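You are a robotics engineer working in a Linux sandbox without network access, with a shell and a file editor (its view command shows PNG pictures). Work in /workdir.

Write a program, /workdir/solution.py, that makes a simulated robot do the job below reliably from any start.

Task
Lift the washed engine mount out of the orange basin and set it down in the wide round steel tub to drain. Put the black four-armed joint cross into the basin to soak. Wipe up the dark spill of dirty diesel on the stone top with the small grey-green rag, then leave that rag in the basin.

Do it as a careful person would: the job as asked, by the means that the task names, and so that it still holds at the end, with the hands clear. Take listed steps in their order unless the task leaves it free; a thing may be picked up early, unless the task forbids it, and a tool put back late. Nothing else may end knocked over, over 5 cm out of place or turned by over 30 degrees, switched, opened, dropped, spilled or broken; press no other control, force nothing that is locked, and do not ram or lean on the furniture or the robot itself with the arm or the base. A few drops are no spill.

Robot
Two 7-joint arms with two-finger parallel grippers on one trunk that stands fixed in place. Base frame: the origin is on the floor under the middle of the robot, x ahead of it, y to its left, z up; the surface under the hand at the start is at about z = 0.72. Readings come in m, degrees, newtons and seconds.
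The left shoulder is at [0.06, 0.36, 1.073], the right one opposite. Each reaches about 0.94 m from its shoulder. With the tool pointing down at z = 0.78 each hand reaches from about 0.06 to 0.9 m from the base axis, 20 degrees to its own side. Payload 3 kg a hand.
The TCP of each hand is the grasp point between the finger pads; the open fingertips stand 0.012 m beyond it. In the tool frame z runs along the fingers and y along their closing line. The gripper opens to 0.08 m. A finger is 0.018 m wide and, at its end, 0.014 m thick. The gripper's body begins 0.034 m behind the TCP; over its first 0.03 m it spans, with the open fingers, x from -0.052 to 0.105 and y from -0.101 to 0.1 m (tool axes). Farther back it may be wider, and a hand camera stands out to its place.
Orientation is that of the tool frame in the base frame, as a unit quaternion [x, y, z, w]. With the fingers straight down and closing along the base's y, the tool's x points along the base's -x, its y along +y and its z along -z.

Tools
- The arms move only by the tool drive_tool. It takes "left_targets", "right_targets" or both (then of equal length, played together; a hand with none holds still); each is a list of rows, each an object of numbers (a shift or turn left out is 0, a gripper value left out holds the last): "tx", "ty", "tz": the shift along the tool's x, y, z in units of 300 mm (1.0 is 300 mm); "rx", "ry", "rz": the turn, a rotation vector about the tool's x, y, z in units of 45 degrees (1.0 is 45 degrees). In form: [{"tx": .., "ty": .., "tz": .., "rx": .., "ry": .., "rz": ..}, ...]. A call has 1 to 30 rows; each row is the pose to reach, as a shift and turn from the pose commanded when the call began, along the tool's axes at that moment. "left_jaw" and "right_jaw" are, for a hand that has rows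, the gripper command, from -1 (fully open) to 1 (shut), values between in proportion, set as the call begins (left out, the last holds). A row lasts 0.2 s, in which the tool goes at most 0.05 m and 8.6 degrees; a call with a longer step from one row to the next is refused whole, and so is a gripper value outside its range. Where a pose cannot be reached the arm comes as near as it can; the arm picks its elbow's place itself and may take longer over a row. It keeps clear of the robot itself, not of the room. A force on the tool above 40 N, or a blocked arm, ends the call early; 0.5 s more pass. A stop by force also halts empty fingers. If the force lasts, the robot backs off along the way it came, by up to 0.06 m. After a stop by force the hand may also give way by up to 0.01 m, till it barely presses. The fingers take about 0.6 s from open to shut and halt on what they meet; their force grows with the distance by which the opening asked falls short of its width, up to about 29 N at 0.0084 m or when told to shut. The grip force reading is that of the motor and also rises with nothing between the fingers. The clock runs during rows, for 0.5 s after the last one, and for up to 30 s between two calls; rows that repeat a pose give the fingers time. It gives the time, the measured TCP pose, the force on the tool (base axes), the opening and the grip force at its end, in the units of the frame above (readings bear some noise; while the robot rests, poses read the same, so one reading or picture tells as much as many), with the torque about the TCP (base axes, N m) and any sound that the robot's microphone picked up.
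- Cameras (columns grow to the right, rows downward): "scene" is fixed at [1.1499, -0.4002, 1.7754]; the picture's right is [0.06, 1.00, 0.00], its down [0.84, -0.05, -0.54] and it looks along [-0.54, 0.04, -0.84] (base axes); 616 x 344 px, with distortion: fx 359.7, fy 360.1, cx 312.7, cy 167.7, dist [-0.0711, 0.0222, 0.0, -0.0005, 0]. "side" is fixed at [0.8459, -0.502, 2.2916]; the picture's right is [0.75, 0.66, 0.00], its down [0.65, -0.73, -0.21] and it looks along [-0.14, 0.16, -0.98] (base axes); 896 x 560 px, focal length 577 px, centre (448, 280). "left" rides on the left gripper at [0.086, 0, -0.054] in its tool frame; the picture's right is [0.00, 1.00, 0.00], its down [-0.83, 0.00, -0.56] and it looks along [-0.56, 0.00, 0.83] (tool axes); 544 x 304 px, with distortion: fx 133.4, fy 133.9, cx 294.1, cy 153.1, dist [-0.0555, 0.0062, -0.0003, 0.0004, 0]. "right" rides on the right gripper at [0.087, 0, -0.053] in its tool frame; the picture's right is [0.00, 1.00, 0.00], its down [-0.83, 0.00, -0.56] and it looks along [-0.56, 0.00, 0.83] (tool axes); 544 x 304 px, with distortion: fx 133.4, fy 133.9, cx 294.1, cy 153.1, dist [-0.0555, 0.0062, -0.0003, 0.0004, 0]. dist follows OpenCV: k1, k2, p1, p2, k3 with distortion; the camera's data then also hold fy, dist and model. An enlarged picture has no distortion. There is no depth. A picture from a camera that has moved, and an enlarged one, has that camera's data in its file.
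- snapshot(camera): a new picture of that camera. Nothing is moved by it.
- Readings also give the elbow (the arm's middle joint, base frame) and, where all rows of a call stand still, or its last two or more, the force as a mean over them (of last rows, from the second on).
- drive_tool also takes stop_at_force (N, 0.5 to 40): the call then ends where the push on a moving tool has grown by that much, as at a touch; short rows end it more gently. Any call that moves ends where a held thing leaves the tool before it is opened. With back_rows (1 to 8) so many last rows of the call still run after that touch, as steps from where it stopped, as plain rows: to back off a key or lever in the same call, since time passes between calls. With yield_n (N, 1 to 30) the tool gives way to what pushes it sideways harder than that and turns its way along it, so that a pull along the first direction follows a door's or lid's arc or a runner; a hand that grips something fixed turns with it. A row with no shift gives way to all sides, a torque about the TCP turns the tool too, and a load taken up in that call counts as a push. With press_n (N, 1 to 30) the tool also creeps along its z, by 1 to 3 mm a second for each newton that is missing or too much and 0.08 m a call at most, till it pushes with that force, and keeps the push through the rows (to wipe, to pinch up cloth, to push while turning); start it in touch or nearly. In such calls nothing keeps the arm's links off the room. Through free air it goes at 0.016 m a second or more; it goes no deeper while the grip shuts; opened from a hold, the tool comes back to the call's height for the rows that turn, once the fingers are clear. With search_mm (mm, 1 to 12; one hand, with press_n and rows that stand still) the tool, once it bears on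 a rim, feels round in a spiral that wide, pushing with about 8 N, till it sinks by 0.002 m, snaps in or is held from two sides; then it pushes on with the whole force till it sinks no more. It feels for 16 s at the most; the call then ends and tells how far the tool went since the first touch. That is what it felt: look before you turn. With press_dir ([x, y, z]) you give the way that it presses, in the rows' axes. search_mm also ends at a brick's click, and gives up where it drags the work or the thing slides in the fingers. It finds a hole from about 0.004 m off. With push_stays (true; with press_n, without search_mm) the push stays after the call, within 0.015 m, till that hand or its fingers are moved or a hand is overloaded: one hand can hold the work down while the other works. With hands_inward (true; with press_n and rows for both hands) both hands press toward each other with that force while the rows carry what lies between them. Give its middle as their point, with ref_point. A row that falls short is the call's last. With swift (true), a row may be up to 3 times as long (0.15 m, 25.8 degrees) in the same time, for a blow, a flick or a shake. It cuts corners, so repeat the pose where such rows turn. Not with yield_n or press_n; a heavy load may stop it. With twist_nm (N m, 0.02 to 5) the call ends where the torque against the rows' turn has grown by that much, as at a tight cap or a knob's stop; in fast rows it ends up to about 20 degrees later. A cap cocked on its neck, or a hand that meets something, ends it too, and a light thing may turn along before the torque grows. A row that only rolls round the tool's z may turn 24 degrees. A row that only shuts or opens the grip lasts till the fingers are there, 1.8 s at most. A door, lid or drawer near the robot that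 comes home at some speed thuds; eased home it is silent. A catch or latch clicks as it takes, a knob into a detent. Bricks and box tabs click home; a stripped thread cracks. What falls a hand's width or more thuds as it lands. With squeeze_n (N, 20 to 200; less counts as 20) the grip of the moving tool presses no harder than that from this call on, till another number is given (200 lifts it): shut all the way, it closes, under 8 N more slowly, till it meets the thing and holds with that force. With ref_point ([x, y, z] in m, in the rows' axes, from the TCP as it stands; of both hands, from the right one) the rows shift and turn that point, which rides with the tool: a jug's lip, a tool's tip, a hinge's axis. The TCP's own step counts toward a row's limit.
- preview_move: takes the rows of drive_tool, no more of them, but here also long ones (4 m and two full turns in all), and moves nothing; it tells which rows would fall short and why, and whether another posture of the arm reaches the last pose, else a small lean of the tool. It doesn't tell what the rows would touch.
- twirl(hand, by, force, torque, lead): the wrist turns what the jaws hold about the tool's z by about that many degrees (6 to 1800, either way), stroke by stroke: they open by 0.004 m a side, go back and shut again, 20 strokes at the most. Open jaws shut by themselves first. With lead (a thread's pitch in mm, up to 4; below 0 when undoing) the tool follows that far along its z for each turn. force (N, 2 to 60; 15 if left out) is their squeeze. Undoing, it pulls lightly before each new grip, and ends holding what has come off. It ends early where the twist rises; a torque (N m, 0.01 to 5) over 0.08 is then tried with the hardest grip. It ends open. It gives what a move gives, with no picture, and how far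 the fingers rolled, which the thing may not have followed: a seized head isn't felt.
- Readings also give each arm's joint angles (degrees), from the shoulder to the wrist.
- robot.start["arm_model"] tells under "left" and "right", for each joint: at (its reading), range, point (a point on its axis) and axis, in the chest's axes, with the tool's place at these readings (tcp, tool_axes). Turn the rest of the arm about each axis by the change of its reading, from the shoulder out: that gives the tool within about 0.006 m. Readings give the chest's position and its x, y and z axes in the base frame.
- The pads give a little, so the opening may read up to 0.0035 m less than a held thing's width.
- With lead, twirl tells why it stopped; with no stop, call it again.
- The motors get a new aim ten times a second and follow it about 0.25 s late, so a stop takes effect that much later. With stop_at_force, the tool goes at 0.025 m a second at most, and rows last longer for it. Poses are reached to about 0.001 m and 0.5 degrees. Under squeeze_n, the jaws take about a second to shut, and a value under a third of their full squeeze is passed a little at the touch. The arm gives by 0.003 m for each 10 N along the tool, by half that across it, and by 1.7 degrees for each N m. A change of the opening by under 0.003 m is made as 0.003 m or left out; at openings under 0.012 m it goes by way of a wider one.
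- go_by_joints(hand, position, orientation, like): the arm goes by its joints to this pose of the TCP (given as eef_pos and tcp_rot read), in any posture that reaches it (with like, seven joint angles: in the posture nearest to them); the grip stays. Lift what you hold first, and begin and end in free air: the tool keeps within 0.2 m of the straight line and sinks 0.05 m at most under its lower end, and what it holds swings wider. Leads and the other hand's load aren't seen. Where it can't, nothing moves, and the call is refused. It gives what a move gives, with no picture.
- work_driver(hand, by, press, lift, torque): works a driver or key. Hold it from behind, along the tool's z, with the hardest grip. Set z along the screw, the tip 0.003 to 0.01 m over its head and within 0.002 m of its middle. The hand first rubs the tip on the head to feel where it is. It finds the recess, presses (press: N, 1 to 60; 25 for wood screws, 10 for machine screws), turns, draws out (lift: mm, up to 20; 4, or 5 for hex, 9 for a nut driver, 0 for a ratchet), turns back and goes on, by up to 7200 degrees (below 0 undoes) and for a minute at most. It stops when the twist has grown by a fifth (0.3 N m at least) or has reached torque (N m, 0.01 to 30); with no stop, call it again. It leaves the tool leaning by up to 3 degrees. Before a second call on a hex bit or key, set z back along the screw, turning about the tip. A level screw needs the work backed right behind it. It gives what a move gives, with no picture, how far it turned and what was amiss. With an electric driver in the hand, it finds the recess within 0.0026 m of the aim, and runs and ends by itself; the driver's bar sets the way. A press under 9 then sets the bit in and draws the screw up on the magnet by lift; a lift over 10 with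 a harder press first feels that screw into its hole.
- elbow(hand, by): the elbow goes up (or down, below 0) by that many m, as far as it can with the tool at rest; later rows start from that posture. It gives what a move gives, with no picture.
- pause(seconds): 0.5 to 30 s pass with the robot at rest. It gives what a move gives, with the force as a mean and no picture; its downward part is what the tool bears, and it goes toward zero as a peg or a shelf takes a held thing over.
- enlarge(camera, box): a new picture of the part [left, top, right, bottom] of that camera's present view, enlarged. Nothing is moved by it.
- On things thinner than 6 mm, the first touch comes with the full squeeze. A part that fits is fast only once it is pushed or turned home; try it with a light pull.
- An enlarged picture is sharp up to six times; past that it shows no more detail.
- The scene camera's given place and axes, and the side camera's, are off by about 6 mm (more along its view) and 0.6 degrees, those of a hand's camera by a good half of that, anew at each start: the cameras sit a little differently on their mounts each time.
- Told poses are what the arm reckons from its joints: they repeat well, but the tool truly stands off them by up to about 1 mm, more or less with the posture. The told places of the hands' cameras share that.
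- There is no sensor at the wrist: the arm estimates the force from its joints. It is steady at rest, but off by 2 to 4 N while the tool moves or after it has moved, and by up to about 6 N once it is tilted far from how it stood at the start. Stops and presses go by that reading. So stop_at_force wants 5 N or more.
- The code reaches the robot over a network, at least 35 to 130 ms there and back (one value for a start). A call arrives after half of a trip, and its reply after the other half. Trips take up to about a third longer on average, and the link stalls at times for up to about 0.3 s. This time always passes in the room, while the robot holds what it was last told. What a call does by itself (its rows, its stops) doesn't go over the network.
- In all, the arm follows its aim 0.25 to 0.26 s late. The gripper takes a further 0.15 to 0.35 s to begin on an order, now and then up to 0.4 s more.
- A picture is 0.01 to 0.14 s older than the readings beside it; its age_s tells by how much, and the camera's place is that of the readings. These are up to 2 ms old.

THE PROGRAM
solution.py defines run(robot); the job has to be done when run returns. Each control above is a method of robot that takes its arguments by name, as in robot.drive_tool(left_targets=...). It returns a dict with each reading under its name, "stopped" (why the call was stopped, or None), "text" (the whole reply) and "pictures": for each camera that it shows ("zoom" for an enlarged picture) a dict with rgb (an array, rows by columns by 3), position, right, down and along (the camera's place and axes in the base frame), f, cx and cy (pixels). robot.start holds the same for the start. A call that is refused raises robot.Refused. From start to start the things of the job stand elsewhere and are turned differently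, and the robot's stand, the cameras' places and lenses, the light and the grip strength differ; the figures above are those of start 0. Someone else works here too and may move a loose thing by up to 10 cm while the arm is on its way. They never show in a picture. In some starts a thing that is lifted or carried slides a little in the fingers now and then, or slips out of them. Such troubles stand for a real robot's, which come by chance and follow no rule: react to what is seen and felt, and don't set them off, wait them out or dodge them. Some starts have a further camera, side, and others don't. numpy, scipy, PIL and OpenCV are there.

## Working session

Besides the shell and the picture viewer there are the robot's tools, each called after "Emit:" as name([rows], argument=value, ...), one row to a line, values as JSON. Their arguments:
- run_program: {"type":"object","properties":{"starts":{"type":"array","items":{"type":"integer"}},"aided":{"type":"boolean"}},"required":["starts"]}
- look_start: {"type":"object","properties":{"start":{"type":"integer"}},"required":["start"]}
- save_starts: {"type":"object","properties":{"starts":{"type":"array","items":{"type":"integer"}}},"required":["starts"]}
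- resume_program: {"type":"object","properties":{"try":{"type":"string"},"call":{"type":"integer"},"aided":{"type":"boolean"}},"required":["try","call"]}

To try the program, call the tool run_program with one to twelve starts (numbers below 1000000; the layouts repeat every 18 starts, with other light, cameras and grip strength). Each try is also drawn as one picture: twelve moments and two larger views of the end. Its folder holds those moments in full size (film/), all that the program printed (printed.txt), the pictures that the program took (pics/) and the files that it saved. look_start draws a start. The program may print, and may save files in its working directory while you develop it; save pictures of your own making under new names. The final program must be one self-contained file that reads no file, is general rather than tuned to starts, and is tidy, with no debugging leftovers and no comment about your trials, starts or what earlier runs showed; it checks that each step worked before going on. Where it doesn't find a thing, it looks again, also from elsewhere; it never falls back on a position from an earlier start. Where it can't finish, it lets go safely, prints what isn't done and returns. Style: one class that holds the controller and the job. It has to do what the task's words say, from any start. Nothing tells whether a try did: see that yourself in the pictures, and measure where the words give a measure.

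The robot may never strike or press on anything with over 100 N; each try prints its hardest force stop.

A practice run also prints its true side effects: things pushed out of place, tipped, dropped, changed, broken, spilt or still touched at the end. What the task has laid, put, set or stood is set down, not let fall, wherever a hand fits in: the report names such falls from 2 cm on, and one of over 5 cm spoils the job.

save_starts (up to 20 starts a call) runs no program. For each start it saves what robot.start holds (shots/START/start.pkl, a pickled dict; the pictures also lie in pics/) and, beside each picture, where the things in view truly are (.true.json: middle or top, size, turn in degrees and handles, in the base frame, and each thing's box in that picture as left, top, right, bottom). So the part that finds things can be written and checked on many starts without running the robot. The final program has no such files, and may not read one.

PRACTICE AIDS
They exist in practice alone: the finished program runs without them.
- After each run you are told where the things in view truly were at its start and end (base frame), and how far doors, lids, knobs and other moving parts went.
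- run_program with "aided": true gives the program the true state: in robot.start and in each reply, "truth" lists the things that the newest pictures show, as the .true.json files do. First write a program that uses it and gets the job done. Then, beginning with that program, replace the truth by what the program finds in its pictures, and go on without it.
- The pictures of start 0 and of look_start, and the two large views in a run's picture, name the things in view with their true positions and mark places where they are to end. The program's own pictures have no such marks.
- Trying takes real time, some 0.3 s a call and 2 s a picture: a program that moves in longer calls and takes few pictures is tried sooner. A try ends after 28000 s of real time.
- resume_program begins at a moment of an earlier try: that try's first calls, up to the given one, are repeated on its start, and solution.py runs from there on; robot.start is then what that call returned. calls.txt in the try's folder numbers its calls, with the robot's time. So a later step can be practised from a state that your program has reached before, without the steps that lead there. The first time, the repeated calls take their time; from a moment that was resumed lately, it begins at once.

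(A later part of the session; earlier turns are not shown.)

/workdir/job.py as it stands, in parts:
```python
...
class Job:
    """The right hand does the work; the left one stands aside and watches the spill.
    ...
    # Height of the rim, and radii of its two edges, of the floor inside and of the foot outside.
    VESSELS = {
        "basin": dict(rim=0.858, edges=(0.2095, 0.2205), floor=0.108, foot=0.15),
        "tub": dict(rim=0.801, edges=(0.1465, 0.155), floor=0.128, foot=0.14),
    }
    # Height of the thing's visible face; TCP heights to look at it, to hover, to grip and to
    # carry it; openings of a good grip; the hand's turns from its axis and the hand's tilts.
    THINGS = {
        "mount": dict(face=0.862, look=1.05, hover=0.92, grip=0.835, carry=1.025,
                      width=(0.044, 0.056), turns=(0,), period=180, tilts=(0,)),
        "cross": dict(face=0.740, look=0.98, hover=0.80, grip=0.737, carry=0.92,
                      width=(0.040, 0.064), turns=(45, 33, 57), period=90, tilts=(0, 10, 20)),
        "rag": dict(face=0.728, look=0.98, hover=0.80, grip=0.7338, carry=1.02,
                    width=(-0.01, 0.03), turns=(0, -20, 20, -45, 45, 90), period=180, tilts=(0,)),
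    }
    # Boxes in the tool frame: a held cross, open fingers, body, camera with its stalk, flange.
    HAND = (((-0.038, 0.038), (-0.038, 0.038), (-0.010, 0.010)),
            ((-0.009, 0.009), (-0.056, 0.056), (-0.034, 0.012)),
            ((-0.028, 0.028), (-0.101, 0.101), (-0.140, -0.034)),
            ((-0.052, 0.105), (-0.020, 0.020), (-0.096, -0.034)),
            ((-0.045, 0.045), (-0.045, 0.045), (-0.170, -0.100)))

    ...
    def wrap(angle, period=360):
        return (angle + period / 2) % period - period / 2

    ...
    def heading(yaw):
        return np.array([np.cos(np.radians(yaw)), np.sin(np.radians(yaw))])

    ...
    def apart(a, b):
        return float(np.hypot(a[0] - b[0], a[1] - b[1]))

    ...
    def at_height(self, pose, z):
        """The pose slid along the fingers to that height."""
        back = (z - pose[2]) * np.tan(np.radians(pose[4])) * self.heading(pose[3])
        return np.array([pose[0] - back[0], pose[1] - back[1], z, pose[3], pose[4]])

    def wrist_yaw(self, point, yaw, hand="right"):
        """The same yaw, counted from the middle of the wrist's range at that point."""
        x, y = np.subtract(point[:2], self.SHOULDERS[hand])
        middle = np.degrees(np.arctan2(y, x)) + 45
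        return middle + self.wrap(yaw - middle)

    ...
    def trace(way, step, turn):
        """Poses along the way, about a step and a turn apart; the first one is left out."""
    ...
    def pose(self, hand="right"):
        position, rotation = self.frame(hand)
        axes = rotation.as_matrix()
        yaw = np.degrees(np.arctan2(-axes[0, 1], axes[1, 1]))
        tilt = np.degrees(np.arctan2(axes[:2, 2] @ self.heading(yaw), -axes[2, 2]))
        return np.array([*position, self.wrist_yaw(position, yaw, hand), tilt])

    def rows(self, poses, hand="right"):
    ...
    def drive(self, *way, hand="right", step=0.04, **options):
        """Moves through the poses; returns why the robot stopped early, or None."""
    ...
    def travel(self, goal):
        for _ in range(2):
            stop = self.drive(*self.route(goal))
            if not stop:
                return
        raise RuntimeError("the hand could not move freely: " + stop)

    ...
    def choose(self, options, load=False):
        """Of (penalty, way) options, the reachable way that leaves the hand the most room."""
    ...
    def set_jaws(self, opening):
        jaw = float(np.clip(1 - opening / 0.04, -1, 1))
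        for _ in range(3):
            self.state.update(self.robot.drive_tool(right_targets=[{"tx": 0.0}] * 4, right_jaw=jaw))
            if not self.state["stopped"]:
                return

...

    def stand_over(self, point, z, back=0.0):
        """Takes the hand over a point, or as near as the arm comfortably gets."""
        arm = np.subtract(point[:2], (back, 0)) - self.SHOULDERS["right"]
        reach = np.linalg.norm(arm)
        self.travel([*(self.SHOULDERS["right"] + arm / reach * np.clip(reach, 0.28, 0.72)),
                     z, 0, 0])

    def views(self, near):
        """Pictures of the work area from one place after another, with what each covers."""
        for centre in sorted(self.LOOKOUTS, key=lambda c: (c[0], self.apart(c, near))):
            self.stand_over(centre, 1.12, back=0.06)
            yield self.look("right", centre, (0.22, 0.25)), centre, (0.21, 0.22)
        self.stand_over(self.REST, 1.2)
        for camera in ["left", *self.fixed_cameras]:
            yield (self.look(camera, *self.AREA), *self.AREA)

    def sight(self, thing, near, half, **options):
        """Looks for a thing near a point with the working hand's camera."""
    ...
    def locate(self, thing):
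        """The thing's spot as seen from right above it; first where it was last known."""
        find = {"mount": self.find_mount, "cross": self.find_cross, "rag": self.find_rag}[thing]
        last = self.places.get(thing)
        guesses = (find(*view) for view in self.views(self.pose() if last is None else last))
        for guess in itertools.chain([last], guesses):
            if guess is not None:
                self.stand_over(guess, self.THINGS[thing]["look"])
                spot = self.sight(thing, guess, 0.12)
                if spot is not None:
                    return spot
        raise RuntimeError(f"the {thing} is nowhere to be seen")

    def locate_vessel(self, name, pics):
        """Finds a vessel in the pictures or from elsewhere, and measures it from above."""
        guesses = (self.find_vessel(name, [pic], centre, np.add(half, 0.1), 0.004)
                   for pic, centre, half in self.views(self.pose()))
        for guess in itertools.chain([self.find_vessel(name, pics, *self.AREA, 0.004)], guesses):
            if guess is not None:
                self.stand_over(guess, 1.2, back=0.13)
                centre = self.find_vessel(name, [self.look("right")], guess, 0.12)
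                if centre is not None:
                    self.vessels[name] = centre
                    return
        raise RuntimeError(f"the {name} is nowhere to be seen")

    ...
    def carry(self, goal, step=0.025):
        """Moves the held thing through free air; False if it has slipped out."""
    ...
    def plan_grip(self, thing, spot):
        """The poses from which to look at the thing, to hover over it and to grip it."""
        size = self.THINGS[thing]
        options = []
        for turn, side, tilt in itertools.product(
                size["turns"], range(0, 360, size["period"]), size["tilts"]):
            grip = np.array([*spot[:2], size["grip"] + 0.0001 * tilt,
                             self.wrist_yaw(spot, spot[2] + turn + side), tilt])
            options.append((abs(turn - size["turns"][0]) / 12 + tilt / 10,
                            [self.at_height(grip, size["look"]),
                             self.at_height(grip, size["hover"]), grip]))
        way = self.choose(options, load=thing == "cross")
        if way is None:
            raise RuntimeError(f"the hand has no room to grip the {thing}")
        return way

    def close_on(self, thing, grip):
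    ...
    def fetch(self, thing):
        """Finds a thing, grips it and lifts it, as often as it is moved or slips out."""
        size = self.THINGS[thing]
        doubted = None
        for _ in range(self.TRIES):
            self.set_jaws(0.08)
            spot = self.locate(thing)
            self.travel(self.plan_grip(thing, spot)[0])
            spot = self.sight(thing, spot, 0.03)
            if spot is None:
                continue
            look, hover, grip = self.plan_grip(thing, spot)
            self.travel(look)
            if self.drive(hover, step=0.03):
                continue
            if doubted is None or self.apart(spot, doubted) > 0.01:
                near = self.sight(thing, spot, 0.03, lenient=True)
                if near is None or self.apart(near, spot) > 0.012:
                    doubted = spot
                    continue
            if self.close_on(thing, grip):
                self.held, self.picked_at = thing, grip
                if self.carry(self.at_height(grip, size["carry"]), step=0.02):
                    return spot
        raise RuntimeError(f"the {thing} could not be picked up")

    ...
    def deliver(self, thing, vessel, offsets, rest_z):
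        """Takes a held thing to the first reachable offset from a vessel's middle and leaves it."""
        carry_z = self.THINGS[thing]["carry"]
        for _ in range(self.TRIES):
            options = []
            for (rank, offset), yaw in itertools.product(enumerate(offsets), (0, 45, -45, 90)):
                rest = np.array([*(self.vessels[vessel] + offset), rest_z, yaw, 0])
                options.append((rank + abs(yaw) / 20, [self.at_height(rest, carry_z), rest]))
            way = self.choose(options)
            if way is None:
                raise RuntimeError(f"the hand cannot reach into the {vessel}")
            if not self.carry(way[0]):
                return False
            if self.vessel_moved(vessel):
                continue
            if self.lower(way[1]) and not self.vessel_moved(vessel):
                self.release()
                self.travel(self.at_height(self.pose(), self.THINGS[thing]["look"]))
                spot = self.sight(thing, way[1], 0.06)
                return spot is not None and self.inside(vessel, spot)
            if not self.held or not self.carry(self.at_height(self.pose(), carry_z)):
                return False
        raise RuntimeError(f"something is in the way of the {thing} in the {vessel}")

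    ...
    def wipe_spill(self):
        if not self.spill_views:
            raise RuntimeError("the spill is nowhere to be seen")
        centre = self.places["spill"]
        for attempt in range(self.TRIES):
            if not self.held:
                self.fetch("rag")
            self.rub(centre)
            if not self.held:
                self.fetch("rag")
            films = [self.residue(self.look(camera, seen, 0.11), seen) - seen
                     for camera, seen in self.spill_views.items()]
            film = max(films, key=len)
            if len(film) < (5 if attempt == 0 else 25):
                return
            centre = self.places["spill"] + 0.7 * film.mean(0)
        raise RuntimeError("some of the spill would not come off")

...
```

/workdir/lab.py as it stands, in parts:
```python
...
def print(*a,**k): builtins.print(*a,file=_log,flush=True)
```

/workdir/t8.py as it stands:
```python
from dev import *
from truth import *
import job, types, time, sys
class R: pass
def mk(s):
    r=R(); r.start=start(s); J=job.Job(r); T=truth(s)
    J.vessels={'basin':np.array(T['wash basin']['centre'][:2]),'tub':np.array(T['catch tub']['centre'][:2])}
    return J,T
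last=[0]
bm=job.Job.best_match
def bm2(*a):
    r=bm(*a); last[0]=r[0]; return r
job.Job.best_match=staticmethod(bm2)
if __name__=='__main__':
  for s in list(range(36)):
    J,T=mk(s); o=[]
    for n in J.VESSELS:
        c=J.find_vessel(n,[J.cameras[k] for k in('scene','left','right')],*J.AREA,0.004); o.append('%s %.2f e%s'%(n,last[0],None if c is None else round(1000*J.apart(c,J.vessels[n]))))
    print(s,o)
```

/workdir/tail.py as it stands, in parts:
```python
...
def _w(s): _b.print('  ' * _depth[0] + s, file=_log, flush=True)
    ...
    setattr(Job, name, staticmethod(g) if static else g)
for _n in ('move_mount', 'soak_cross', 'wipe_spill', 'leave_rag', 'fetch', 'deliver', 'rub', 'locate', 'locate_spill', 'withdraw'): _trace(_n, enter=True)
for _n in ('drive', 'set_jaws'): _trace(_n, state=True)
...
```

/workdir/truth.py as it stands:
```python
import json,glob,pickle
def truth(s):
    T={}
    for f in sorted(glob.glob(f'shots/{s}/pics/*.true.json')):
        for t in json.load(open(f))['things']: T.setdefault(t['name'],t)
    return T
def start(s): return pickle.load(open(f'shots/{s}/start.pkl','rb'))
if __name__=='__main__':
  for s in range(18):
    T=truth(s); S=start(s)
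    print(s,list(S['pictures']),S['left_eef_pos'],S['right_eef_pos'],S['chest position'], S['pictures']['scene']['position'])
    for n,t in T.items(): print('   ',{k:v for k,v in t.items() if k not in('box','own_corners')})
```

```bash
cd /workdir && cat > t12.py <<'EOF'
from t8 import *
from multiprocessing import Pool
def one(s):
    J,T=mk(s); c=np.array(T['universal joint cross']['centre'][:2]); r=np.array(T['small rag']['centre'][:2])
    J.reachable=lambda way:True
    rng=np.random.default_rng(s); bad=[];n=0
    for k in range(14):
        a=rng.uniform(0,360); p=c+rng.uniform(0.05,0.1)*J.heading(a)
        db,dt=J.apart(p,J.vessels['basin']),J.apart(p,J.vessels['tub'])
        if db<0.2 or dt<0.195 or p[0]<0.32: continue
        n+=1
        try: w=J.plan_grip('cross',np.array([*p,rng.uniform(0,90)]))
        except RuntimeError: bad.append((round(db,3),round(dt,3)))
    return '%d cross %s db %.3f dt %.3f rag %s db %.3f dt %.3f | n %d bad %s'%(s,c.round(2),J.apart(c,J.vessels['basin']),J.apart(c,J.vessels['tub']),r.round(2),J.apart(r,J.vessels['basin']),J.apart(r,J.vessels['tub']),n,bad)
for l in Pool(4).map(one,range(18)): print(l)
EOF
time python t12.py; python - <<'EOF'
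import sys; sys.path.insert(0,'/workdir')
import os; os.chdir('/workdir')
from truth import *
for n,t in truth(0).items(): print(n,t['centre'],t.get('size'),t.get('yaw'))
EOF
```

```text
0 cross [ 0.35 -0.37] db 0.372 dt 0.463 rag [0.47 0.02] db 0.587 dt 0.229 | n 8 bad []
1 cross [ 0.43 -0.32] db 0.399 dt 0.298 rag [ 0.42 -0.02] db 0.679 dt 0.363 | n 14 bad []
2 cross [ 0.45 -0.31] db 0.362 dt 0.246 rag [0.47 0.02] db 0.675 dt 0.313 | n 11 bad [(0.281, 0.243)]
3 cross [ 0.39 -0.34] db 0.365 dt 0.321 rag [0.42 0.02] db 0.701 dt 0.405 | n 12 bad []
4 cross [ 0.4  -0.38] db 0.411 dt 0.379 rag [0.52 0.02] db 0.730 dt 0.314 | n 12 bad []
5 cross [ 0.34 -0.27] db 0.298 dt 0.443 rag [0.42 0.02] db 0.510 dt 0.286 | n 11 bad [(0.225, 0.475), (0.206, 0.423), (0.246, 0.384)]
6 cross [ 0.39 -0.54] db 0.329 dt 0.484 rag [ 0.42 -0.08] db 0.616 dt 0.262 | n 11 bad []
7 cross [ 0.3  -0.19] db 0.461 dt 0.512 rag [0.42 0.08] db 0.599 dt 0.409 | n 4 bad []
8 cross [ 0.35 -0.29] db 0.397 dt 0.452 rag [0.47 0.08] db 0.593 dt 0.282 | n 6 bad []
9 cross [ 0.43 -0.53] db 0.336 dt 0.505 rag [ 0.52 -0.08] db 0.591 dt 0.300 | n 14 bad []
10 cross [ 0.34 -0.47] db 0.298 dt 0.384 rag [0.42 0.02] db 0.700 dt 0.361 | n 9 bad [(0.238, 0.399)]
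11 cross [ 0.36 -0.24] db 0.375 dt 0.345 rag [0.42 0.02] db 0.596 dt 0.335 | n 10 bad []
12 cross [ 0.46 -0.29] db 0.334 dt 0.294 rag [0.42 0.08] db 0.692 dt 0.346 | n 14 bad [(0.283, 0.246)]
13 cross [ 0.48 -0.27] db 0.369 dt 0.269 rag [0.47 0.02] db 0.652 dt 0.371 | n 14 bad [(0.283, 0.235)]
14 cross [ 0.34 -0.33] db 0.298 dt 0.412 rag [ 0.42 -0.02] db 0.519 dt 0.298 | n 9 bad [(0.236, 0.417), (0.218, 0.405), (0.221, 0.39), (0.228, 0.346)]
15 cross [ 0.33 -0.39] db 0.382 dt 0.589 rag [0.42 0.08] db 0.612 dt 0.437 | n 4 bad []
16 cross [ 0.36 -0.51] db 0.343 dt 0.571 rag [ 0.42 -0.02] db 0.610 dt 0.432 | n 9 bad []
17 cross [ 0.34 -0.33] db 0.389 dt 0.398 rag [ 0.42 -0.02] db 0.640 dt 0.326 | n 6 bad []
engine mount [0.738, -0.517, 0.793] [0.128, 0.138, 0.084] 120.0
catch tub [0.688, -0.05, 0.76] [0.312, 0.312, 0.081] 4.0
universal joint cross [0.352, -0.368, 0.733] [0.094, 0.094, 0.026] 163.0
wash basin [0.691, -0.52, 0.789] [0.445, 0.445, 0.138] -90.0
small rag [0.472, 0.025, 0.729] None None
real	0m8.830s
user	0m17.190s
sys	0m0.087s
```

View /workdir/start0/pics/000_side.png

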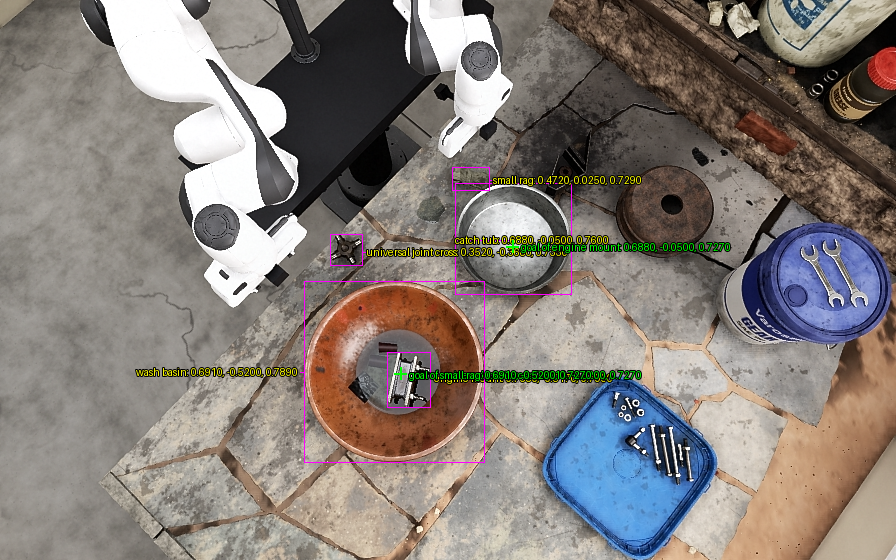

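```bash
cd /workdir && python - <<'EOF'
s=open('job.py').read()
def rep(a,b,n=1):
    global s
    assert s.count(a)==n,(a,s.count(a)); s=s.replace(a,b)
rep('''        "mount": dict(face=0.862, look=1.05, hover=0.92, grip=0.835, carry=1.025,''','''        "mount": dict(face=0.862, look=1.035, hover=0.92, grip=0.835, carry=1.025,''')
rep('''        "rag": dict(face=0.728, look=0.98, hover=0.80, grip=0.7338, carry=1.02,
                    width=(-0.01, 0.03), turns=(0, -20, 20, -45, 45, 90), period=180, tilts=(0,)),''',
'''        "rag": dict(face=0.728, look=0.98, hover=0.80, grip=0.7338, carry=1.02,
                    width=(-1, 0.03), turns=(0, -20, 20, -45, 45, 90), period=180, tilts=(0, 15)),''')
a=s.index("    def stand_over("); b=s.index("    def views(")
s=s[:a]+'''    def over(self, point, z, back=0.0):
        """The pose over a point, or as near to it as the arm comfortably gets."""
        arm = np.subtract(point[:2], (back, 0)) - self.SHOULDERS["right"]
        reach = np.linalg.norm(arm)
        return [*(self.SHOULDERS["right"] + arm / reach * np.clip(reach, 0.28, 0.72)), z, 0, 0]

'''+s[b:]
rep("self.stand_over(centre, 1.12, back=0.06)","self.travel(self.over(centre, 1.12, back=0.06))")
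rep("self.stand_over(self.REST, 1.2)","self.travel(self.over(self.REST, 1.2))")
rep('self.stand_over(guess, self.THINGS[thing]["look"])','self.travel(self.over(guess, self.THINGS[thing]["look"]))')
rep("self.stand_over(guess, 1.2, back=0.13)","self.travel(self.over(guess, 1.2, back=0.13))")
rep('self.travel(self.at_height(self.pose(), self.THINGS[thing]["look"]))','self.travel(self.over(way[1], self.THINGS[thing]["look"]))')
rep('''        way = self.choose(options, load=thing == "cross")
        if way is None:
            raise RuntimeError(f"the hand has no room to grip the {thing}")
        return way
''','''        return self.choose(options, load=thing == "cross")

    def draw_out(self, spot):
        """Takes a hemmed-in cross by one of its pins and slides it away from the vessels."""
        size = self.THINGS["cross"]
        away = sum((spot[:2] - centre) / self.apart(spot, centre) ** 4
                   for centre in self.vessels.values())
        shift = np.array([*(0.05 * away / np.linalg.norm(away)), 0, 0, 0])
        options = []
        for side, turn, tilt in itertools.product(
                spot[2] + np.arange(0, 360, 90), (0, 20, -20, 180), size["tilts"]):
            grip = np.array([*(spot[:2] - 0.038 * self.heading(side)), size["grip"] + 0.0001 * tilt,
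                             self.wrist_yaw(spot, side + turn), tilt])
            options.append((abs(self.wrap(turn, 180)) / 20 + tilt / 10,
                            [self.at_height(grip, size["look"]),
                             self.at_height(grip, size["hover"]), grip, grip + shift]))
        way = self.choose(options)
        if way is None:
            raise RuntimeError("the hand has no room to grip the cross")
        self.travel(way[0])
        self.drive(way[1], step=0.02, stop_at_force=10)
        self.drive(way[2], step=0.003, stop_at_force=8)
        if self.apart(self.pose(), way[2]) < 0.005 and self.pose()[2] < way[2][2] + 0.004:
            self.set_jaws(0)
            self.drive(way[3], step=0.005, stop_at_force=20)
            self.places["cross"] = spot[:2] + self.pose()[:2] - way[2][:2]
''')
rep('''            spot = self.locate(thing)
            self.travel(self.plan_grip(thing, spot)[0])
            spot = self.sight(thing, spot, 0.03)
            if spot is None:
                continue
            look, hover, grip = self.plan_grip(thing, spot)
            self.travel(look)
''','''            spot = self.locate(thing)
            way = self.plan_grip(thing, spot)
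            if way is not None:
                self.travel(way[0])
                spot = self.sight(thing, spot, 0.03)
                if spot is None:
                    continue
                way = self.plan_grip(thing, spot)
            if way is None:
                if thing != "cross":
                    raise RuntimeError(f"the hand has no room to grip the {thing}")
                self.draw_out(spot)
                continue
            look, hover, grip = way
            self.travel(look)
''')
rep('''            if not self.held:
                self.fetch("rag")
            films =''','''            if not self.held:
                self.fetch("rag")
            self.carry(self.over(self.vessels["basin"], self.THINGS["rag"]["carry"]), step=0.04)
            films =''')
rep('''        raise RuntimeError("some of the spill would not come off")''','''        print("Not done: some of the spill would not come off.")''')
open('job.py','w').write(s)
EOF
cat > t12.py <<'EOF'
from t8 import *
from multiprocessing import Pool
class Stop(Exception): pass
def one(s):
    J,T=mk(s); c=np.array(T['universal joint cross']['centre'][:2]); r=np.array(T['small rag']['centre'][:2])
    J.reachable=lambda way:True
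    def tr(g): raise Stop()
    J.travel=tr
    rng=np.random.default_rng(s); bad=[];n=0;dr=0
    for k in range(80):
        a=rng.uniform(0,360); p=c+rng.uniform(0.05,0.11)*J.heading(a)
        db,dt=J.apart(p,J.vessels['basin']),J.apart(p,J.vessels['tub'])
        if db<0.2 or dt<0.195 or p[0]<0.3: continue
        n+=1
        if db>0.34 and dt>0.28: continue
        sp=np.array([*p,rng.uniform(0,90)])
        if J.plan_grip('cross',sp) is None:
            dr+=1
            try: J.draw_out(sp)
            except Stop: pass
            except RuntimeError: bad.append((round(db,3),round(dt,3)))
    return '%d n %d draw %d bad %s'%(s,n,dr,bad)
for l in Pool(4).map(one,range(18)): print(l)
EOF
time python t12.py
```

```text
0 n 59 draw 0 bad []
1 n 80 draw 0 bad []
2 n 62 draw 7 bad [(0.289, 0.199), (0.273, 0.207), (0.275, 0.212)]
3 n 76 draw 1 bad []
4 n 76 draw 0 bad []
5 n 53 draw 11 bad [(0.202, 0.447)]
6 n 76 draw 1 bad []
7 n 37 draw 0 bad []
8 n 51 draw 0 bad []
9 n 80 draw 3 bad []
10 n 59 draw 17 bad [(0.205, 0.411)]
11 n 70 draw 0 bad []
12 n 79 draw 4 bad [(0.33, 0.199)]
13 n 70 draw 5 bad [(0.288, 0.202), (0.303, 0.215)]
14 n 60 draw 13 bad [(0.207, 0.366)]
15 n 49 draw 0 bad []
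16 n 62 draw 0 bad []
17 n 45 draw 0 bad []
real	0m49.823s
user	1m33.038s
sys	0m0.412s
```

```bash
cd /workdir && sed -i "s/'locate', 'locate_spill', 'withdraw')/'locate', 'locate_spill', 'withdraw', 'draw_out')/" tail.py && cat > pre_hem.py <<'EOF'

_soak = Job.soak_cross
def _hem(self):
    size = self.THINGS["cross"]
    self.set_jaws(0.08)
    spot = self.locate("cross")
    b, t = self.vessels['basin'], self.vessels['tub']
    best = None
    for a in range(0, 360, 10):
        for d in (0.1, 0.08, 0.06):
            p = spot[:2] + d * self.heading(a)
            db, dt = self.apart(p, b), self.apart(p, t)
            if db > 0.222 and dt > 0.225 and p[0] > 0.33:
                sc = min(db - 0.222, 1) + 0.5 * min(dt - 0.225, 0.08)
                if best is None or sc < best[0]: best = (sc, p, db, dt)
    _w(f'HEM to {best}')
    shift = np.array([*(best[1] - spot[:2]), 0, 0, 0]); options = []
    for side, turn, tilt in itertools.product(spot[2] + np.arange(0, 360, 90), (0, 20, -20, 180), size["tilts"]):
        grip = np.array([*(spot[:2] - 0.038 * self.heading(side)), size["grip"] + 0.0001 * tilt, self.wrist_yaw(spot, side + turn), tilt])
        options.append((abs(self.wrap(turn, 180)) / 20 + tilt / 10, [self.at_height(grip, size["look"]), self.at_height(grip, size["hover"]), grip, grip + shift, self.at_height(grip + shift, 0.96)]))
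    way = self.choose(options)
    if way is not None:
        self.travel(way[0]); self.drive(way[1]); self.drive(way[2], step=0.003, stop_at_force=8)
        self.set_jaws(0); self.drive(way[3], step=0.005, stop_at_force=20); self.set_jaws(0.08)
        self.places['cross'] = best[1]
    _w('HEM done')
    _soak(self)
Job.soak_cross = _hem
EOF
cat job.py tail.py pre_hem.py > solution.py; python -m py_compile solution.py
```

```text
(no output)
```

Emit:
run_program(starts=[14,10,13])

```text
start 14: the program ran to its end; ended at 137 s after 84 calls; force stops 0; side effects: none; picture: runs/017_start14/film.png
truly, at the start (base frame, m): engine mount middle [0.617, -0.519, 0.793], turned 120.0 degrees; catch tub middle [0.7, -0.132, 0.76], turned -90.0 degrees; universal joint cross middle [0.34, -0.332, 0.733], turned -90.0 degrees; wash basin middle [0.57, -0.522, 0.789], turned -90.0 degrees; small rag middle [0.422, -0.025, 0.729], its own corners [[0.389, -0.065, 0.72], [0.391, -0.065, 0.72], [0.39, -0.066, 0.723], [0.39, -0.062, 0.728]], 23% lying open; stud nut middle [0.61, -0.482, 0.832], turned 120.0 degrees; mount bracket middle [0.55, 0.245, 0.745], turned -90.0 degrees; emery paper middle [0.507, -0.495, 0.734], its own corners [[0.501, -0.524, 0.724], [0.538, -0.491, 0.724], [0.512, -0.465, 0.724], [0.475, -0.498, 0.73]], 82% lying open; stud nut middle [0.646, -0.544, 0.832], turned 120.0 degrees
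truly, at the end (base frame, m): engine mount middle [0.698, -0.12, 0.793], turned -180.0 degrees; catch tub middle [0.7, -0.132, 0.76], turned -90.0 degrees; universal joint cross middle [0.318, -0.343, 0.733], turned -67.0 degrees; wash basin middle [0.569, -0.521, 0.789], turned -90.0 degrees; small rag middle [0.422, -0.025, 0.729], its own corners [[0.389, -0.065, 0.72], [0.391, -0.065, 0.72], [0.39, -0.066, 0.723], [0.39, -0.062, 0.728]], 23% lying open; emery paper middle [0.508, -0.494, 0.734], its own corners [[0.499, -0.523, 0.724], [0.539, -0.492, 0.724], [0.515, -0.465, 0.724], [0.476, -0.496, 0.729]], 81% lying open; emery paper middle [0.51, -0.537, 0.731], its own corners [[0.5, -0.564, 0.724], [0.54, -0.535, 0.724], [0.521, -0.509, 0.724], [0.48, -0.538, 0.727]], 92% lying open; pebble middle [0.484, 0.621, 0.952], turned 42.0 degrees; wash rag middle [0.528, -0.612, 0.733], its own corners [[0.499, -0.64, 0.75], [0.56, -0.642, 0.741], [0.558, -0.582, 0.724], [0.496, -0.581, 0.729]], 96% lying open
Stopped, as the hand could not move freely: the arm fell short. Not done: put the joint cross into the basin; wipe up the spill; leave the rag in the basin.
The hand could not be taken clear, as the hand could not move freely: the arm fell short.

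start 10: the program ran to its end; ended at 310 s after 154 calls; force stops 0; side effects: none; picture: runs/017_start10/film.png
truly, at the start (base frame, m): engine mount middle [0.617, -0.656, 0.793], turned 120.0 degrees; catch tub middle [0.656, -0.25, 0.76], turned -85.0 degrees; universal joint cross middle [0.34, -0.469, 0.733], turned -90.0 degrees; wash basin middle [0.57, -0.659, 0.789], turned -90.0 degrees; small rag middle [0.422, 0.025, 0.729], its own corners [[0.389, -0.015, 0.72], [0.391, -0.015, 0.72], [0.39, -0.016, 0.723], [0.39, -0.012, 0.728]], 23% lying open; stud nut middle [0.61, -0.619, 0.832], turned 120.0 degrees; emery paper middle [0.507, -0.632, 0.734], its own corners [[0.501, -0.661, 0.724], [0.538, -0.628, 0.724], [0.512, -0.602, 0.724], [0.475, -0.636, 0.73]], 85% lying open; stud nut middle [0.646, -0.681, 0.832], turned 120.0 degrees; wash rag middle [0.529, -0.75, 0.733], its own corners [[0.5, -0.778, 0.75], [0.561, -0.78, 0.74], [0.559, -0.721, 0.724], [0.497, -0.719, 0.729]], 96% lying open
truly, at the end (base frame, m): engine mount middle [0.655, -0.236, 0.793], turned -180.0 degrees; catch tub middle [0.656, -0.25, 0.76], turned -85.0 degrees; universal joint cross middle [0.603, -0.673, 0.737], turned -45.0 degrees; wash basin middle [0.57, -0.659, 0.789], turned -90.0 degrees; small rag middle [0.568, -0.61, 0.745], its own corners [[0.598, -0.652, 0.743], [0.598, -0.65, 0.744], [0.598, -0.651, 0.745], [0.595, -0.654, 0.749]], 18% lying open; pebble middle [0.484, 0.671, 0.952], turned 42.0 degrees; stud nut middle [0.619, -0.224, 0.832], turned -180.0 degrees

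start 13: the program ran to its end; ended at 301 s after 148 calls; force stops 0; side effects: none; picture: runs/017_start13/film.png
truly, at the start (base frame, m): engine mount middle [0.667, -0.607, 0.793], turned 120.0 degrees; catch tub middle [0.75, -0.22, 0.76], turned -90.0 degrees; universal joint cross middle [0.485, -0.267, 0.733], turned -22.0 degrees; wash basin middle [0.62, -0.61, 0.789], turned -90.0 degrees; small rag middle [0.472, 0.025, 0.729], its own corners [[0.439, -0.015, 0.72], [0.441, -0.015, 0.72], [0.44, -0.016, 0.723], [0.44, -0.012, 0.728]], 23% lying open; stud nut middle [0.66, -0.57, 0.832], turned 120.0 degrees; emery paper middle [0.557, -0.583, 0.734], its own corners [[0.551, -0.612, 0.724], [0.588, -0.579, 0.724], [0.562, -0.553, 0.724], [0.525, -0.586, 0.73]], 83% lying open; stud nut middle [0.696, -0.632, 0.832], turned 120.0 degrees
truly, at the end (base frame, m): engine mount middle [0.75, -0.205, 0.793], turned -180.0 degrees; catch tub middle [0.75, -0.22, 0.76], turned -90.0 degrees; universal joint cross middle [0.657, -0.625, 0.737], turned 45.0 degrees; wash basin middle [0.62, -0.61, 0.789], turned -90.0 degrees; small rag middle [0.62, -0.564, 0.741], its own corners [[0.642, -0.614, 0.751], [0.641, -0.615, 0.751], [0.64, -0.616, 0.752], [0.632, -0.618, 0.75]], 18% lying open; pebble middle [0.534, 0.671, 0.952], turned 42.0 degrees
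```

```bash
cd /workdir; python sm.py 017; f(){ awk '/> soak_cross|HEM to/{p=1} p{print} /< fetch/&&p{exit}' runs/017_start$1/log.txt | grep -v "reachable\|best_match" | cut -c1-210 | head -$2; }; f 14 36
```

```text
017_start10 locate m1 x3 r2 rub1 | vmin 0.30 | 
017_start13 locate m1 x3 r2 rub1 | vmin 0.28 | 
017_start14 locate m1 x4 r0 rub0 [68]nocross [135]SHORT [136]SHORT [139]SHORT [140]SHORT | vmin 0.40 | Stopped, as the hand could not move freely: the arm fell short. Not done: put the joint cross into the basin; wipe up the spill; leave the rag in the basin.
The hand could not be taken clear, as the h
HEM to (0.040423701225281626, array([ 0.40128356, -0.38742301]), 0.22242370122528163, 0.387624155301259)
choose  -> [[0.31,-0.216,0.98,-70.,20.],[0.332,-0.277,0.8,-70.,20.],[0.34,-0.298,0.739,-70.,20.],..]
drive [0.31,-0.216,0.98,-70.,20.]  -> None | t=66.3 p=[0.309,-0.215,0.98,-70.084,20.078] F=[1.0, -0.4, -0.8] o=0.0801 g=0.0
drive [0.332,-0.277,0.8,-70.,20.]  -> None | t=67.9 p=[0.333,-0.276,0.8,-69.899,20.101] F=[-0.9, 1.6, 1.1] o=0.0801 g=0.0
drive [0.34,-0.298,0.739,-70.,20.] step=0.003 stop_at_force=8 -> stopped in row 22 (right hand): the force on the tool changed by as much as was asked; the | t=73.1 p=[0.34,-0.298,0.742,-70.199,19.882] F=[-0.4,
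set_jaws 0  -> None | t=75.3 p=[0.34,-0.298,0.742,-70.172,19.91] F=[-0.9, 1.2, -0.2] o=0.0224 g=21.3
drive [0.401,-0.349,0.739,-70.,20.] step=0.005 stop_at_force=20 -> None | t=79.1 p=[0.401,-0.348,0.741,-70.177,20.067] F=[-4.4, 4.0, 5.0] o=0.0227 g=21.0
set_jaws 0.080  -> None | t=81.7 p=[0.401,-0.348,0.741,-70.172,19.91] F=[-2.4, 1.3, -0.6] o=0.0798 g=0.1
HEM done
> soak_cross  
  > fetch cross 
    set_jaws 0.080  -> None | t=83.0 p=[0.401,-0.348,0.741,-70.172,19.91] F=[-2.5, 1.3, -0.6] o=0.0798 g=0.1
    > locate cross 
      drive [0.374,-0.274,0.96,-70.172,19.91] [0.401,-0.387,0.980,0,0]  -> None | t=87.2 p=[0.401,-0.389,0.978,0.574,0.46] F=[-0.4, 1.3, -0.1] o=0.0798 g=0.2
      find_cross <pic right> [0.401,-0.387] 0.120  -> [0.414,-0.385,20.]
    < locate  -> [0.414,-0.385,20.]
    choose  -> None
    > draw_out [0.414,-0.385,20.] 
      choose  -> [[0.345,-0.283,0.98,-50.,20.],[0.387,-0.333,0.8,-50.,20.],[0.401,-0.35,0.739,-50.,20.],..]
      drive [0.345,-0.283,0.98,-50.,20.]  -> None | t=90.5 p=[0.345,-0.282,0.98,-50.3,20.201] F=[-1.0, -1.3, -0.5] o=0.0798 g=0.0
      drive [0.387,-0.333,0.8,-50.,20.] step=0.020 stop_at_force=10 -> None | t=98.7 p=[0.386,-0.332,0.799,-50.165,19.735] F=[0.5, -0.4, 0.9] o=0.0798 g=0.0
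      drive [0.401,-0.35,0.739,-50.,20.] step=0.003 stop_at_force=8 -> stopped in row 16 (right hand): the force on the tool changed by as much as was asked; the | t=102.6 p=[0.396,-0.344,0.761,-49.871,20.244] 
    < draw_out  -> None
    set_jaws 0.080  -> None | t=104.0 p=[0.396,-0.344,0.761,-49.853,20.197] F=[-1.1, 0.7, 1.0] o=0.0798 g=0.1
    > locate cross 
      drive [0.349,-0.288,0.96,-49.853,20.197] [0.414,-0.385,0.980,0,0]  -> None | t=107.3 p=[0.414,-0.387,0.98,0.,0.] F=[-0.3, 1.9, 0.5] o=0.0798 g=0.1
      find_cross <pic right> [0.414,-0.385,20.] 0.120  -> [0.366,-0.365,20.]
    < locate  -> [0.366,-0.365,20.]
    choose  -> [[0.332,-0.34,0.98,-37.,10.],[0.358,-0.359,0.8,-37.,10.],[0.366,-0.365,0.738,-37.,10.]]
    drive [0.332,-0.34,0.98,-37.,10.]  -> None | t=110.2 p=[0.333,-0.339,0.98,-37.145,10.127] F=[1.0, -1.4, -1.2] o=0.0798 g=0.1
    find_cross <pic right> [0.366,-0.365,20.] 0.030  -> [0.363,-0.365,20.]
    choose  -> None
    > draw_out [0.363,-0.365,20.] 
      choose  -> [[0.336,-0.29,0.98,-70.,10.],[0.347,-0.319,0.8,-70.,10.],[0.35,-0.33,0.738,-70.,10.],..]
      drive [0.336,-0.29,0.98,-70.,10.]  -> None | t=112.8 p=[0.336,-0.289,0.979,-69.967,10.378] F=[-0.8, -0.3, -0.2] o=0.0798 g=0.0
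      drive [0.347,-0.319,0.8,-70.,10.] step=0.020 stop_at_force=10 -> None | t=120.7 p=[0.346,-0.319,0.8,-69.76,9.675] F=[-1.1, 0.2, 0.9] o=0.0798 g=0.1
```

View /workdir/runs/017_start14/film.png

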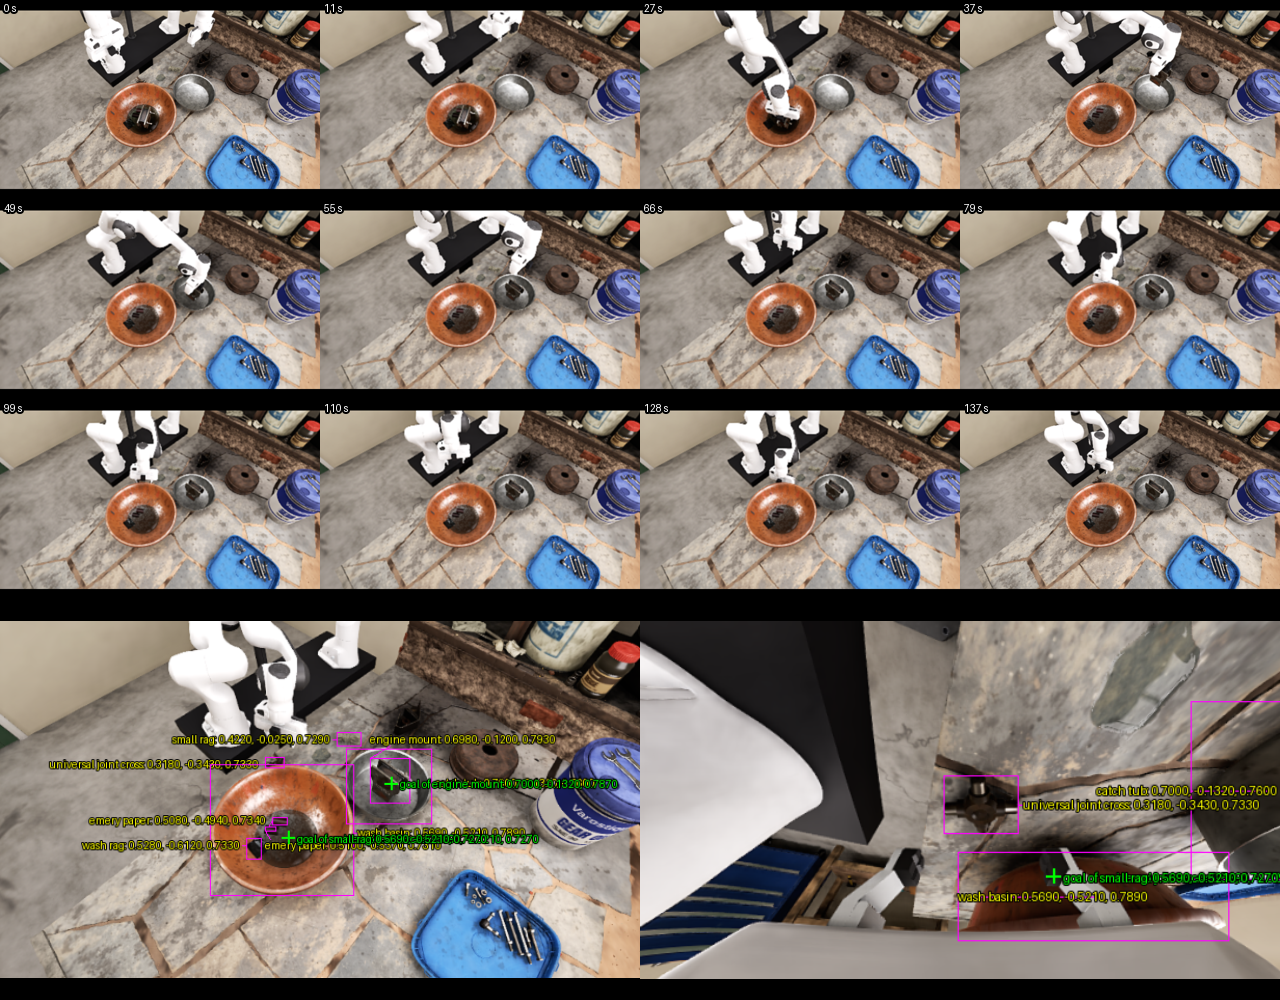

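```bash
cd /workdir && sed -n 122,140p runs/017_start14/log.txt | grep -v "reachable\|best_match" | cut -c1-250; grep -n "" runs/017_start14/calls.txt | tail -7 | cut -c1-200; for s in 10 13; do echo; awk '/HEM to/{print} /HEM done/{p=1} p{print} /< fetch/&&p{exit}' runs/017_start$s/log.txt | grep "HEM\|find_cross\|stopped\|set_jaws 0 \|draw_out\|step=0.005" | sed 's/the force on the tool changed by as much as was asked; the//' | cut -c1-220; done
```

```text
    choose  -> None
    > draw_out [0.363,-0.365,20.] 
      choose  -> [[0.336,-0.29,0.98,-70.,10.],[0.347,-0.319,0.8,-70.,10.],[0.35,-0.33,0.738,-70.,10.],..]
      drive [0.336,-0.29,0.98,-70.,10.]  -> None | t=112.8 p=[0.336,-0.289,0.979,-69.967,10.378] F=[-0.8, -0.3, -0.2] o=0.0798 g=0.0
      drive [0.347,-0.319,0.8,-70.,10.] step=0.020 stop_at_force=10 -> None | t=120.7 p=[0.346,-0.319,0.8,-69.76,9.675] F=[-1.1, 0.2, 0.9] o=0.0798 g=0.1
      drive [0.35,-0.33,0.738,-70.,10.] step=0.003 stop_at_force=8 -> None | t=125.5 p=[0.35,-0.33,0.738,-70.091,9.959] F=[-0.1, -0.2, 0.5] o=0.0798 g=0.0
      set_jaws 0  -> None | t=127.7 p=[0.35,-0.33,0.739,-70.077,9.987] F=[-0.5, -0.3, 0.5] o=0.0227 g=21.3
      drive [0.305,-0.309,0.738,-70.,10.] step=0.005 stop_at_force=20 -> None | t=130.2 p=[0.305,-0.309,0.738,-69.979,10.191] F=[2.8, 0.4, 1.8] o=0.0227 g=20.8
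    < draw_out  -> None
    set_jaws 0.080  -> None | t=132.0 p=[0.305,-0.309,0.738,-69.913,9.771] F=[-0.4, 0.6, -0.8] o=0.0801 g=0.1
    > locate cross 
      drive [0.292,-0.273,0.96,-69.913,9.771] [0.340,-0.344,0.980,0,0]  -> the arm fell short | t=133.2 p=[0.301,-0.295,0.821,-69.913,9.771] F=[-1.2, -0.5, -0.6] o=0.0801 g=0.0
      drive [0.293,-0.272,0.96,-69.913,9.771] [0.340,-0.344,0.980,0,0]  -> the arm fell short | t=134.0 p=[0.303,-0.293,0.825,-69.913,9.771] F=[-0.6, -1.2, -1.2] o=0.0801 g=0.0
> withdraw  
  set_jaws 0.080  -> None | t=135.3 p=[0.303,-0.293,0.825,-69.908,9.865] F=[-0.7, -1.2, -1.2] o=0.0801 g=0.0
  drive [0.295,-0.271,0.96,-69.908,9.865] [0.400,-0.450,1.150,0,0]  -> the arm fell short | t=136.2 p=[0.303,-0.292,0.83,-69.913,9.771] F=[0.6, -0.4, -2.0] o=0.0801 g=0.0
  drive [0.295,-0.271,0.96,-69.913,9.771] [0.400,-0.450,1.150,0,0]  -> the arm fell short | t=136.9 p=[0.304,-0.29,0.837,-69.862,10.104] F=[-0.4, -1.3, -2.1] o=0.0801 g=0.0
78:78 132.0 s drive_tool
79:79 133.2 s drive_tool
80:80 134.0 s drive_tool
81:81 135.3 s drive_tool
82:82 136.2 s drive_tool
83:83 136.9 s drive_tool
84:84 137.0 s enlarge

HEM to (0.04102989272244436, array([ 0.43648078, -0.49086482]), 0.22302989272244436, 0.32023971975757726)
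HEM done
      find_cross <pic right> [0.436,-0.491] 0.120  -> [0.434,-0.491,0.]
    > draw_out [0.434,-0.491,0.] 
      set_jaws 0  -> None | t=106.8 p=[0.434,-0.452,0.74,-70.04,20.041] F=[-1.4, -0.5, 0.5] o=0.0223 g=32.6
      drive [0.392,-0.426,0.739,-70.,20.] step=0.005 stop_at_force=20 -> None | t=109.4 p=[0.393,-0.426,0.74,-69.906,19.851] F=[1.5, -0.7, 3.2] o=0.0223 g=33.1
    < draw_out  -> None
      find_cross <pic right> [0.393,-0.464] 0.120  -> [0.401,-0.463,20.]
    find_cross <pic right> [0.401,-0.463,20.] 0.030  -> [0.4,-0.461,20.]
    find_cross <pic right> [0.4,-0.461,20.] 0.030 lenient=True -> [0.399,-0.458,20.]
    set_jaws 0  -> None | t=129.8 p=[0.4,-0.461,0.738,-37.126,10.415] F=[-0.6, -0.4, 2.0] o=0.0553 g=32.7

HEM to (0.06042130302078556, array([ 0.54927876, -0.34510444]), 0.27804012933197614, 0.23376234737761886)
HEM done
      find_cross <pic right> [0.549,-0.345] 0.120  -> [0.548,-0.347,70.]
    > draw_out [0.548,-0.347,70.] 
      set_jaws 0  -> None | t=99.4 p=[0.511,-0.335,0.74,-19.938,19.823] F=[-1.2, -1.3, 1.0] o=0.0224 g=25.7
      drive [0.463,-0.331,0.739,-20.,20.] step=0.005 stop_at_force=20 -> None | t=101.9 p=[0.463,-0.33,0.74,-19.871,20.33] F=[3.2, 0.0, 2.6] o=0.0224 g=25.5
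    < draw_out  -> None
      find_cross <pic right> [0.499,-0.343] 0.120  -> [0.5,-0.344,70.]
    find_cross <pic right> [0.5,-0.344,70.] 0.030  -> [0.498,-0.343,70.]
    find_cross <pic right> [0.498,-0.343,70.] 0.030 lenient=True -> [0.496,-0.341,75.]
    set_jaws 0  -> None | t=122.2 p=[0.498,-0.343,0.737,-64.921,9.895] F=[-1.0, -0.1, 1.7] o=0.0497 g=25.9
```

```bash
cd /workdir && cat job.py > solution.py && cat >> solution.py <<'EOF'

def run(robot):
    J = Job.__new__(Job); J.robot = robot; J.state = dict(robot.start)
    S = J.state
    print(S['right_joint angles'], S['right_elbow'], J.pose().round(3))
    print([j['range'] for j in S['arm_model']['right']['joints']] if 'arm_model' in S else '')
    def pv(*way):
        poses = J.trace([J.pose(), *way], 0.04, 10)[:30]
        t = robot.preview_move(right_targets=J.rows(poses))['text']; print(np.round(way, 3).tolist(), t[:420])
    pv(J.at_height(J.pose(), 0.96))
    pv([0.35, -0.29, 0.96, -70, 10])
    pv([0.30, -0.295, 0.96, -70, 0])
    print(J.drive([0.36, -0.28, 0.98, -70, 0]), J.state['right_joint angles'])
    print(J.drive([0.42, -0.3, 1.0, 0, 0]), J.state['right_joint angles'])
    for y in (-0.5, -0.36, -0.25, -0.15):
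        o = []
        for z in (0.74, 0.85, 0.92, 0.98, 1.1):
            r = ''
            for x in (0.26, 0.28, 0.30, 0.32, 0.34):
                poses = J.trace([J.pose(), [0.42, y, z, 0, 0], [x, y, z, 0, 0]], 0.05, 10)
                r += '.' if 'fall short' in robot.preview_move(right_targets=J.rows(poses))['text'] else 'o'
            o.append(f'{z}:{r}')
        print(y, *o)
EOF
```

```text
(no output)
```

Emit:
resume_program(try="017_start14", call=79)

```text
start 14: the program crashed; ended at 133 s after 0 calls; force stops 0; side effects: none; picture: runs/018_start14/film.png
truly, at the start (base frame, m): engine mount middle [0.617, -0.519, 0.793], turned 120.0 degrees; catch tub middle [0.7, -0.132, 0.76], turned -90.0 degrees; universal joint cross middle [0.34, -0.332, 0.733], turned -90.0 degrees; wash basin middle [0.57, -0.522, 0.789], turned -90.0 degrees; small rag middle [0.422, -0.025, 0.729], its own corners [[0.389, -0.065, 0.72], [0.391, -0.065, 0.72], [0.39, -0.066, 0.723], [0.39, -0.062, 0.728]], 23% lying open; stud nut middle [0.61, -0.482, 0.832], turned 120.0 degrees; mount bracket middle [0.55, 0.245, 0.745], turned -90.0 degrees; emery paper middle [0.507, -0.495, 0.734], its own corners [[0.501, -0.524, 0.724], [0.538, -0.491, 0.724], [0.512, -0.465, 0.724], [0.475, -0.498, 0.73]], 82% lying open; stud nut middle [0.646, -0.544, 0.832], turned 120.0 degrees
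truly, at the end (base frame, m): engine mount middle [0.698, -0.12, 0.793], turned -180.0 degrees; catch tub middle [0.7, -0.132, 0.76], turned -90.0 degrees; universal joint cross middle [0.318, -0.343, 0.733], turned -67.0 degrees; wash basin middle [0.569, -0.521, 0.789], turned -90.0 degrees; small rag middle [0.422, -0.025, 0.729], its own corners [[0.389, -0.065, 0.72], [0.391, -0.065, 0.72], [0.39, -0.066, 0.723], [0.39, -0.062, 0.728]], 23% lying open; emery paper middle [0.508, -0.494, 0.734], its own corners [[0.499, -0.523, 0.724], [0.539, -0.492, 0.724], [0.515, -0.465, 0.724], [0.476, -0.496, 0.729]], 81% lying open; emery paper middle [0.51, -0.537, 0.731], its own corners [[0.5, -0.564, 0.724], [0.54, -0.535, 0.724], [0.521, -0.509, 0.724], [0.48, -0.538, 0.727]], 92% lying open; pebble middle [0.484, 0.621, 0.952], turned 42.0 degrees; wash rag middle [0.528, -0.612, 0.733], its own corners [[0.499, -0.64, 0.75], [0.56, -0.642, 0.741], [0.558, -0.582, 0.724], [0.496, -0.581, 0.729]], 96% lying open; stud nut middle [0.662, -0.108, 0.832], turned -180.0 degrees
[-37.3, -68.1, 101.5, 173.8, 91.6, 59.7, 42.6] [-0.129, -0.114, 1.1759] [  0.301  -0.295   0.821 -69.913   9.771]
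Traceback (most recent call last):
  File "solution.py", line 812, in run
    print([j['range'] for j in S['arm_model']['right']['joints']] if 'arm_model' in S else '')
                               ~~~~~~~~~~~~~~~~~~~~~~~^^^^^^^^^^
KeyError: 'joints'
```

```bash
cd /workdir && sed -i "/arm_model'\]\['right'\]\['joints'\]/d" solution.py && python - <<'EOF'
from truth import *
m=start(0)['arm_model']['right']
for k,v in m.items(): print(k,v)
EOF
```

```text
at [-22.79, -30.89, -3.06, 133.82, -1.56, 77.11, -24.9]
range [[-164.0, 164.0], [-99.0, 99.0], [-164.0, 164.0], [6.0, 174.0], [-164.0, 164.0], [-33.0, 179.0], [-209.0, 119.0]]
point [[0.06, -0.36, 0.0], [0.06, -0.36, 0.0], [-0.0896, -0.2972, 0.2712], [-0.0261, -0.3286, 0.3135], [0.3287, -0.497, 0.3077], [0.3287, -0.497, 0.3077], [0.4083, -0.5341, 0.2006]]
axis [[0.0, 0.0, 1.0], [0.3874, 0.9219, 0.0], [-0.4733, 0.1989, 0.8582], [0.429, 0.9029, 0.0274], [0.8828, -0.4127, -0.2244], [0.4236, 0.9058, 0.0008], [-0.0009, 0.0013, -1.0]]
slides [False, False, False, False, False, False, False]
tcp [0.4082, -0.534, 0.1006]
tool_axes [[-1.0, 0.0028, 0.0009], [0.0028, 1.0, 0.0013], [-0.0009, 0.0013, -1.0]]
```

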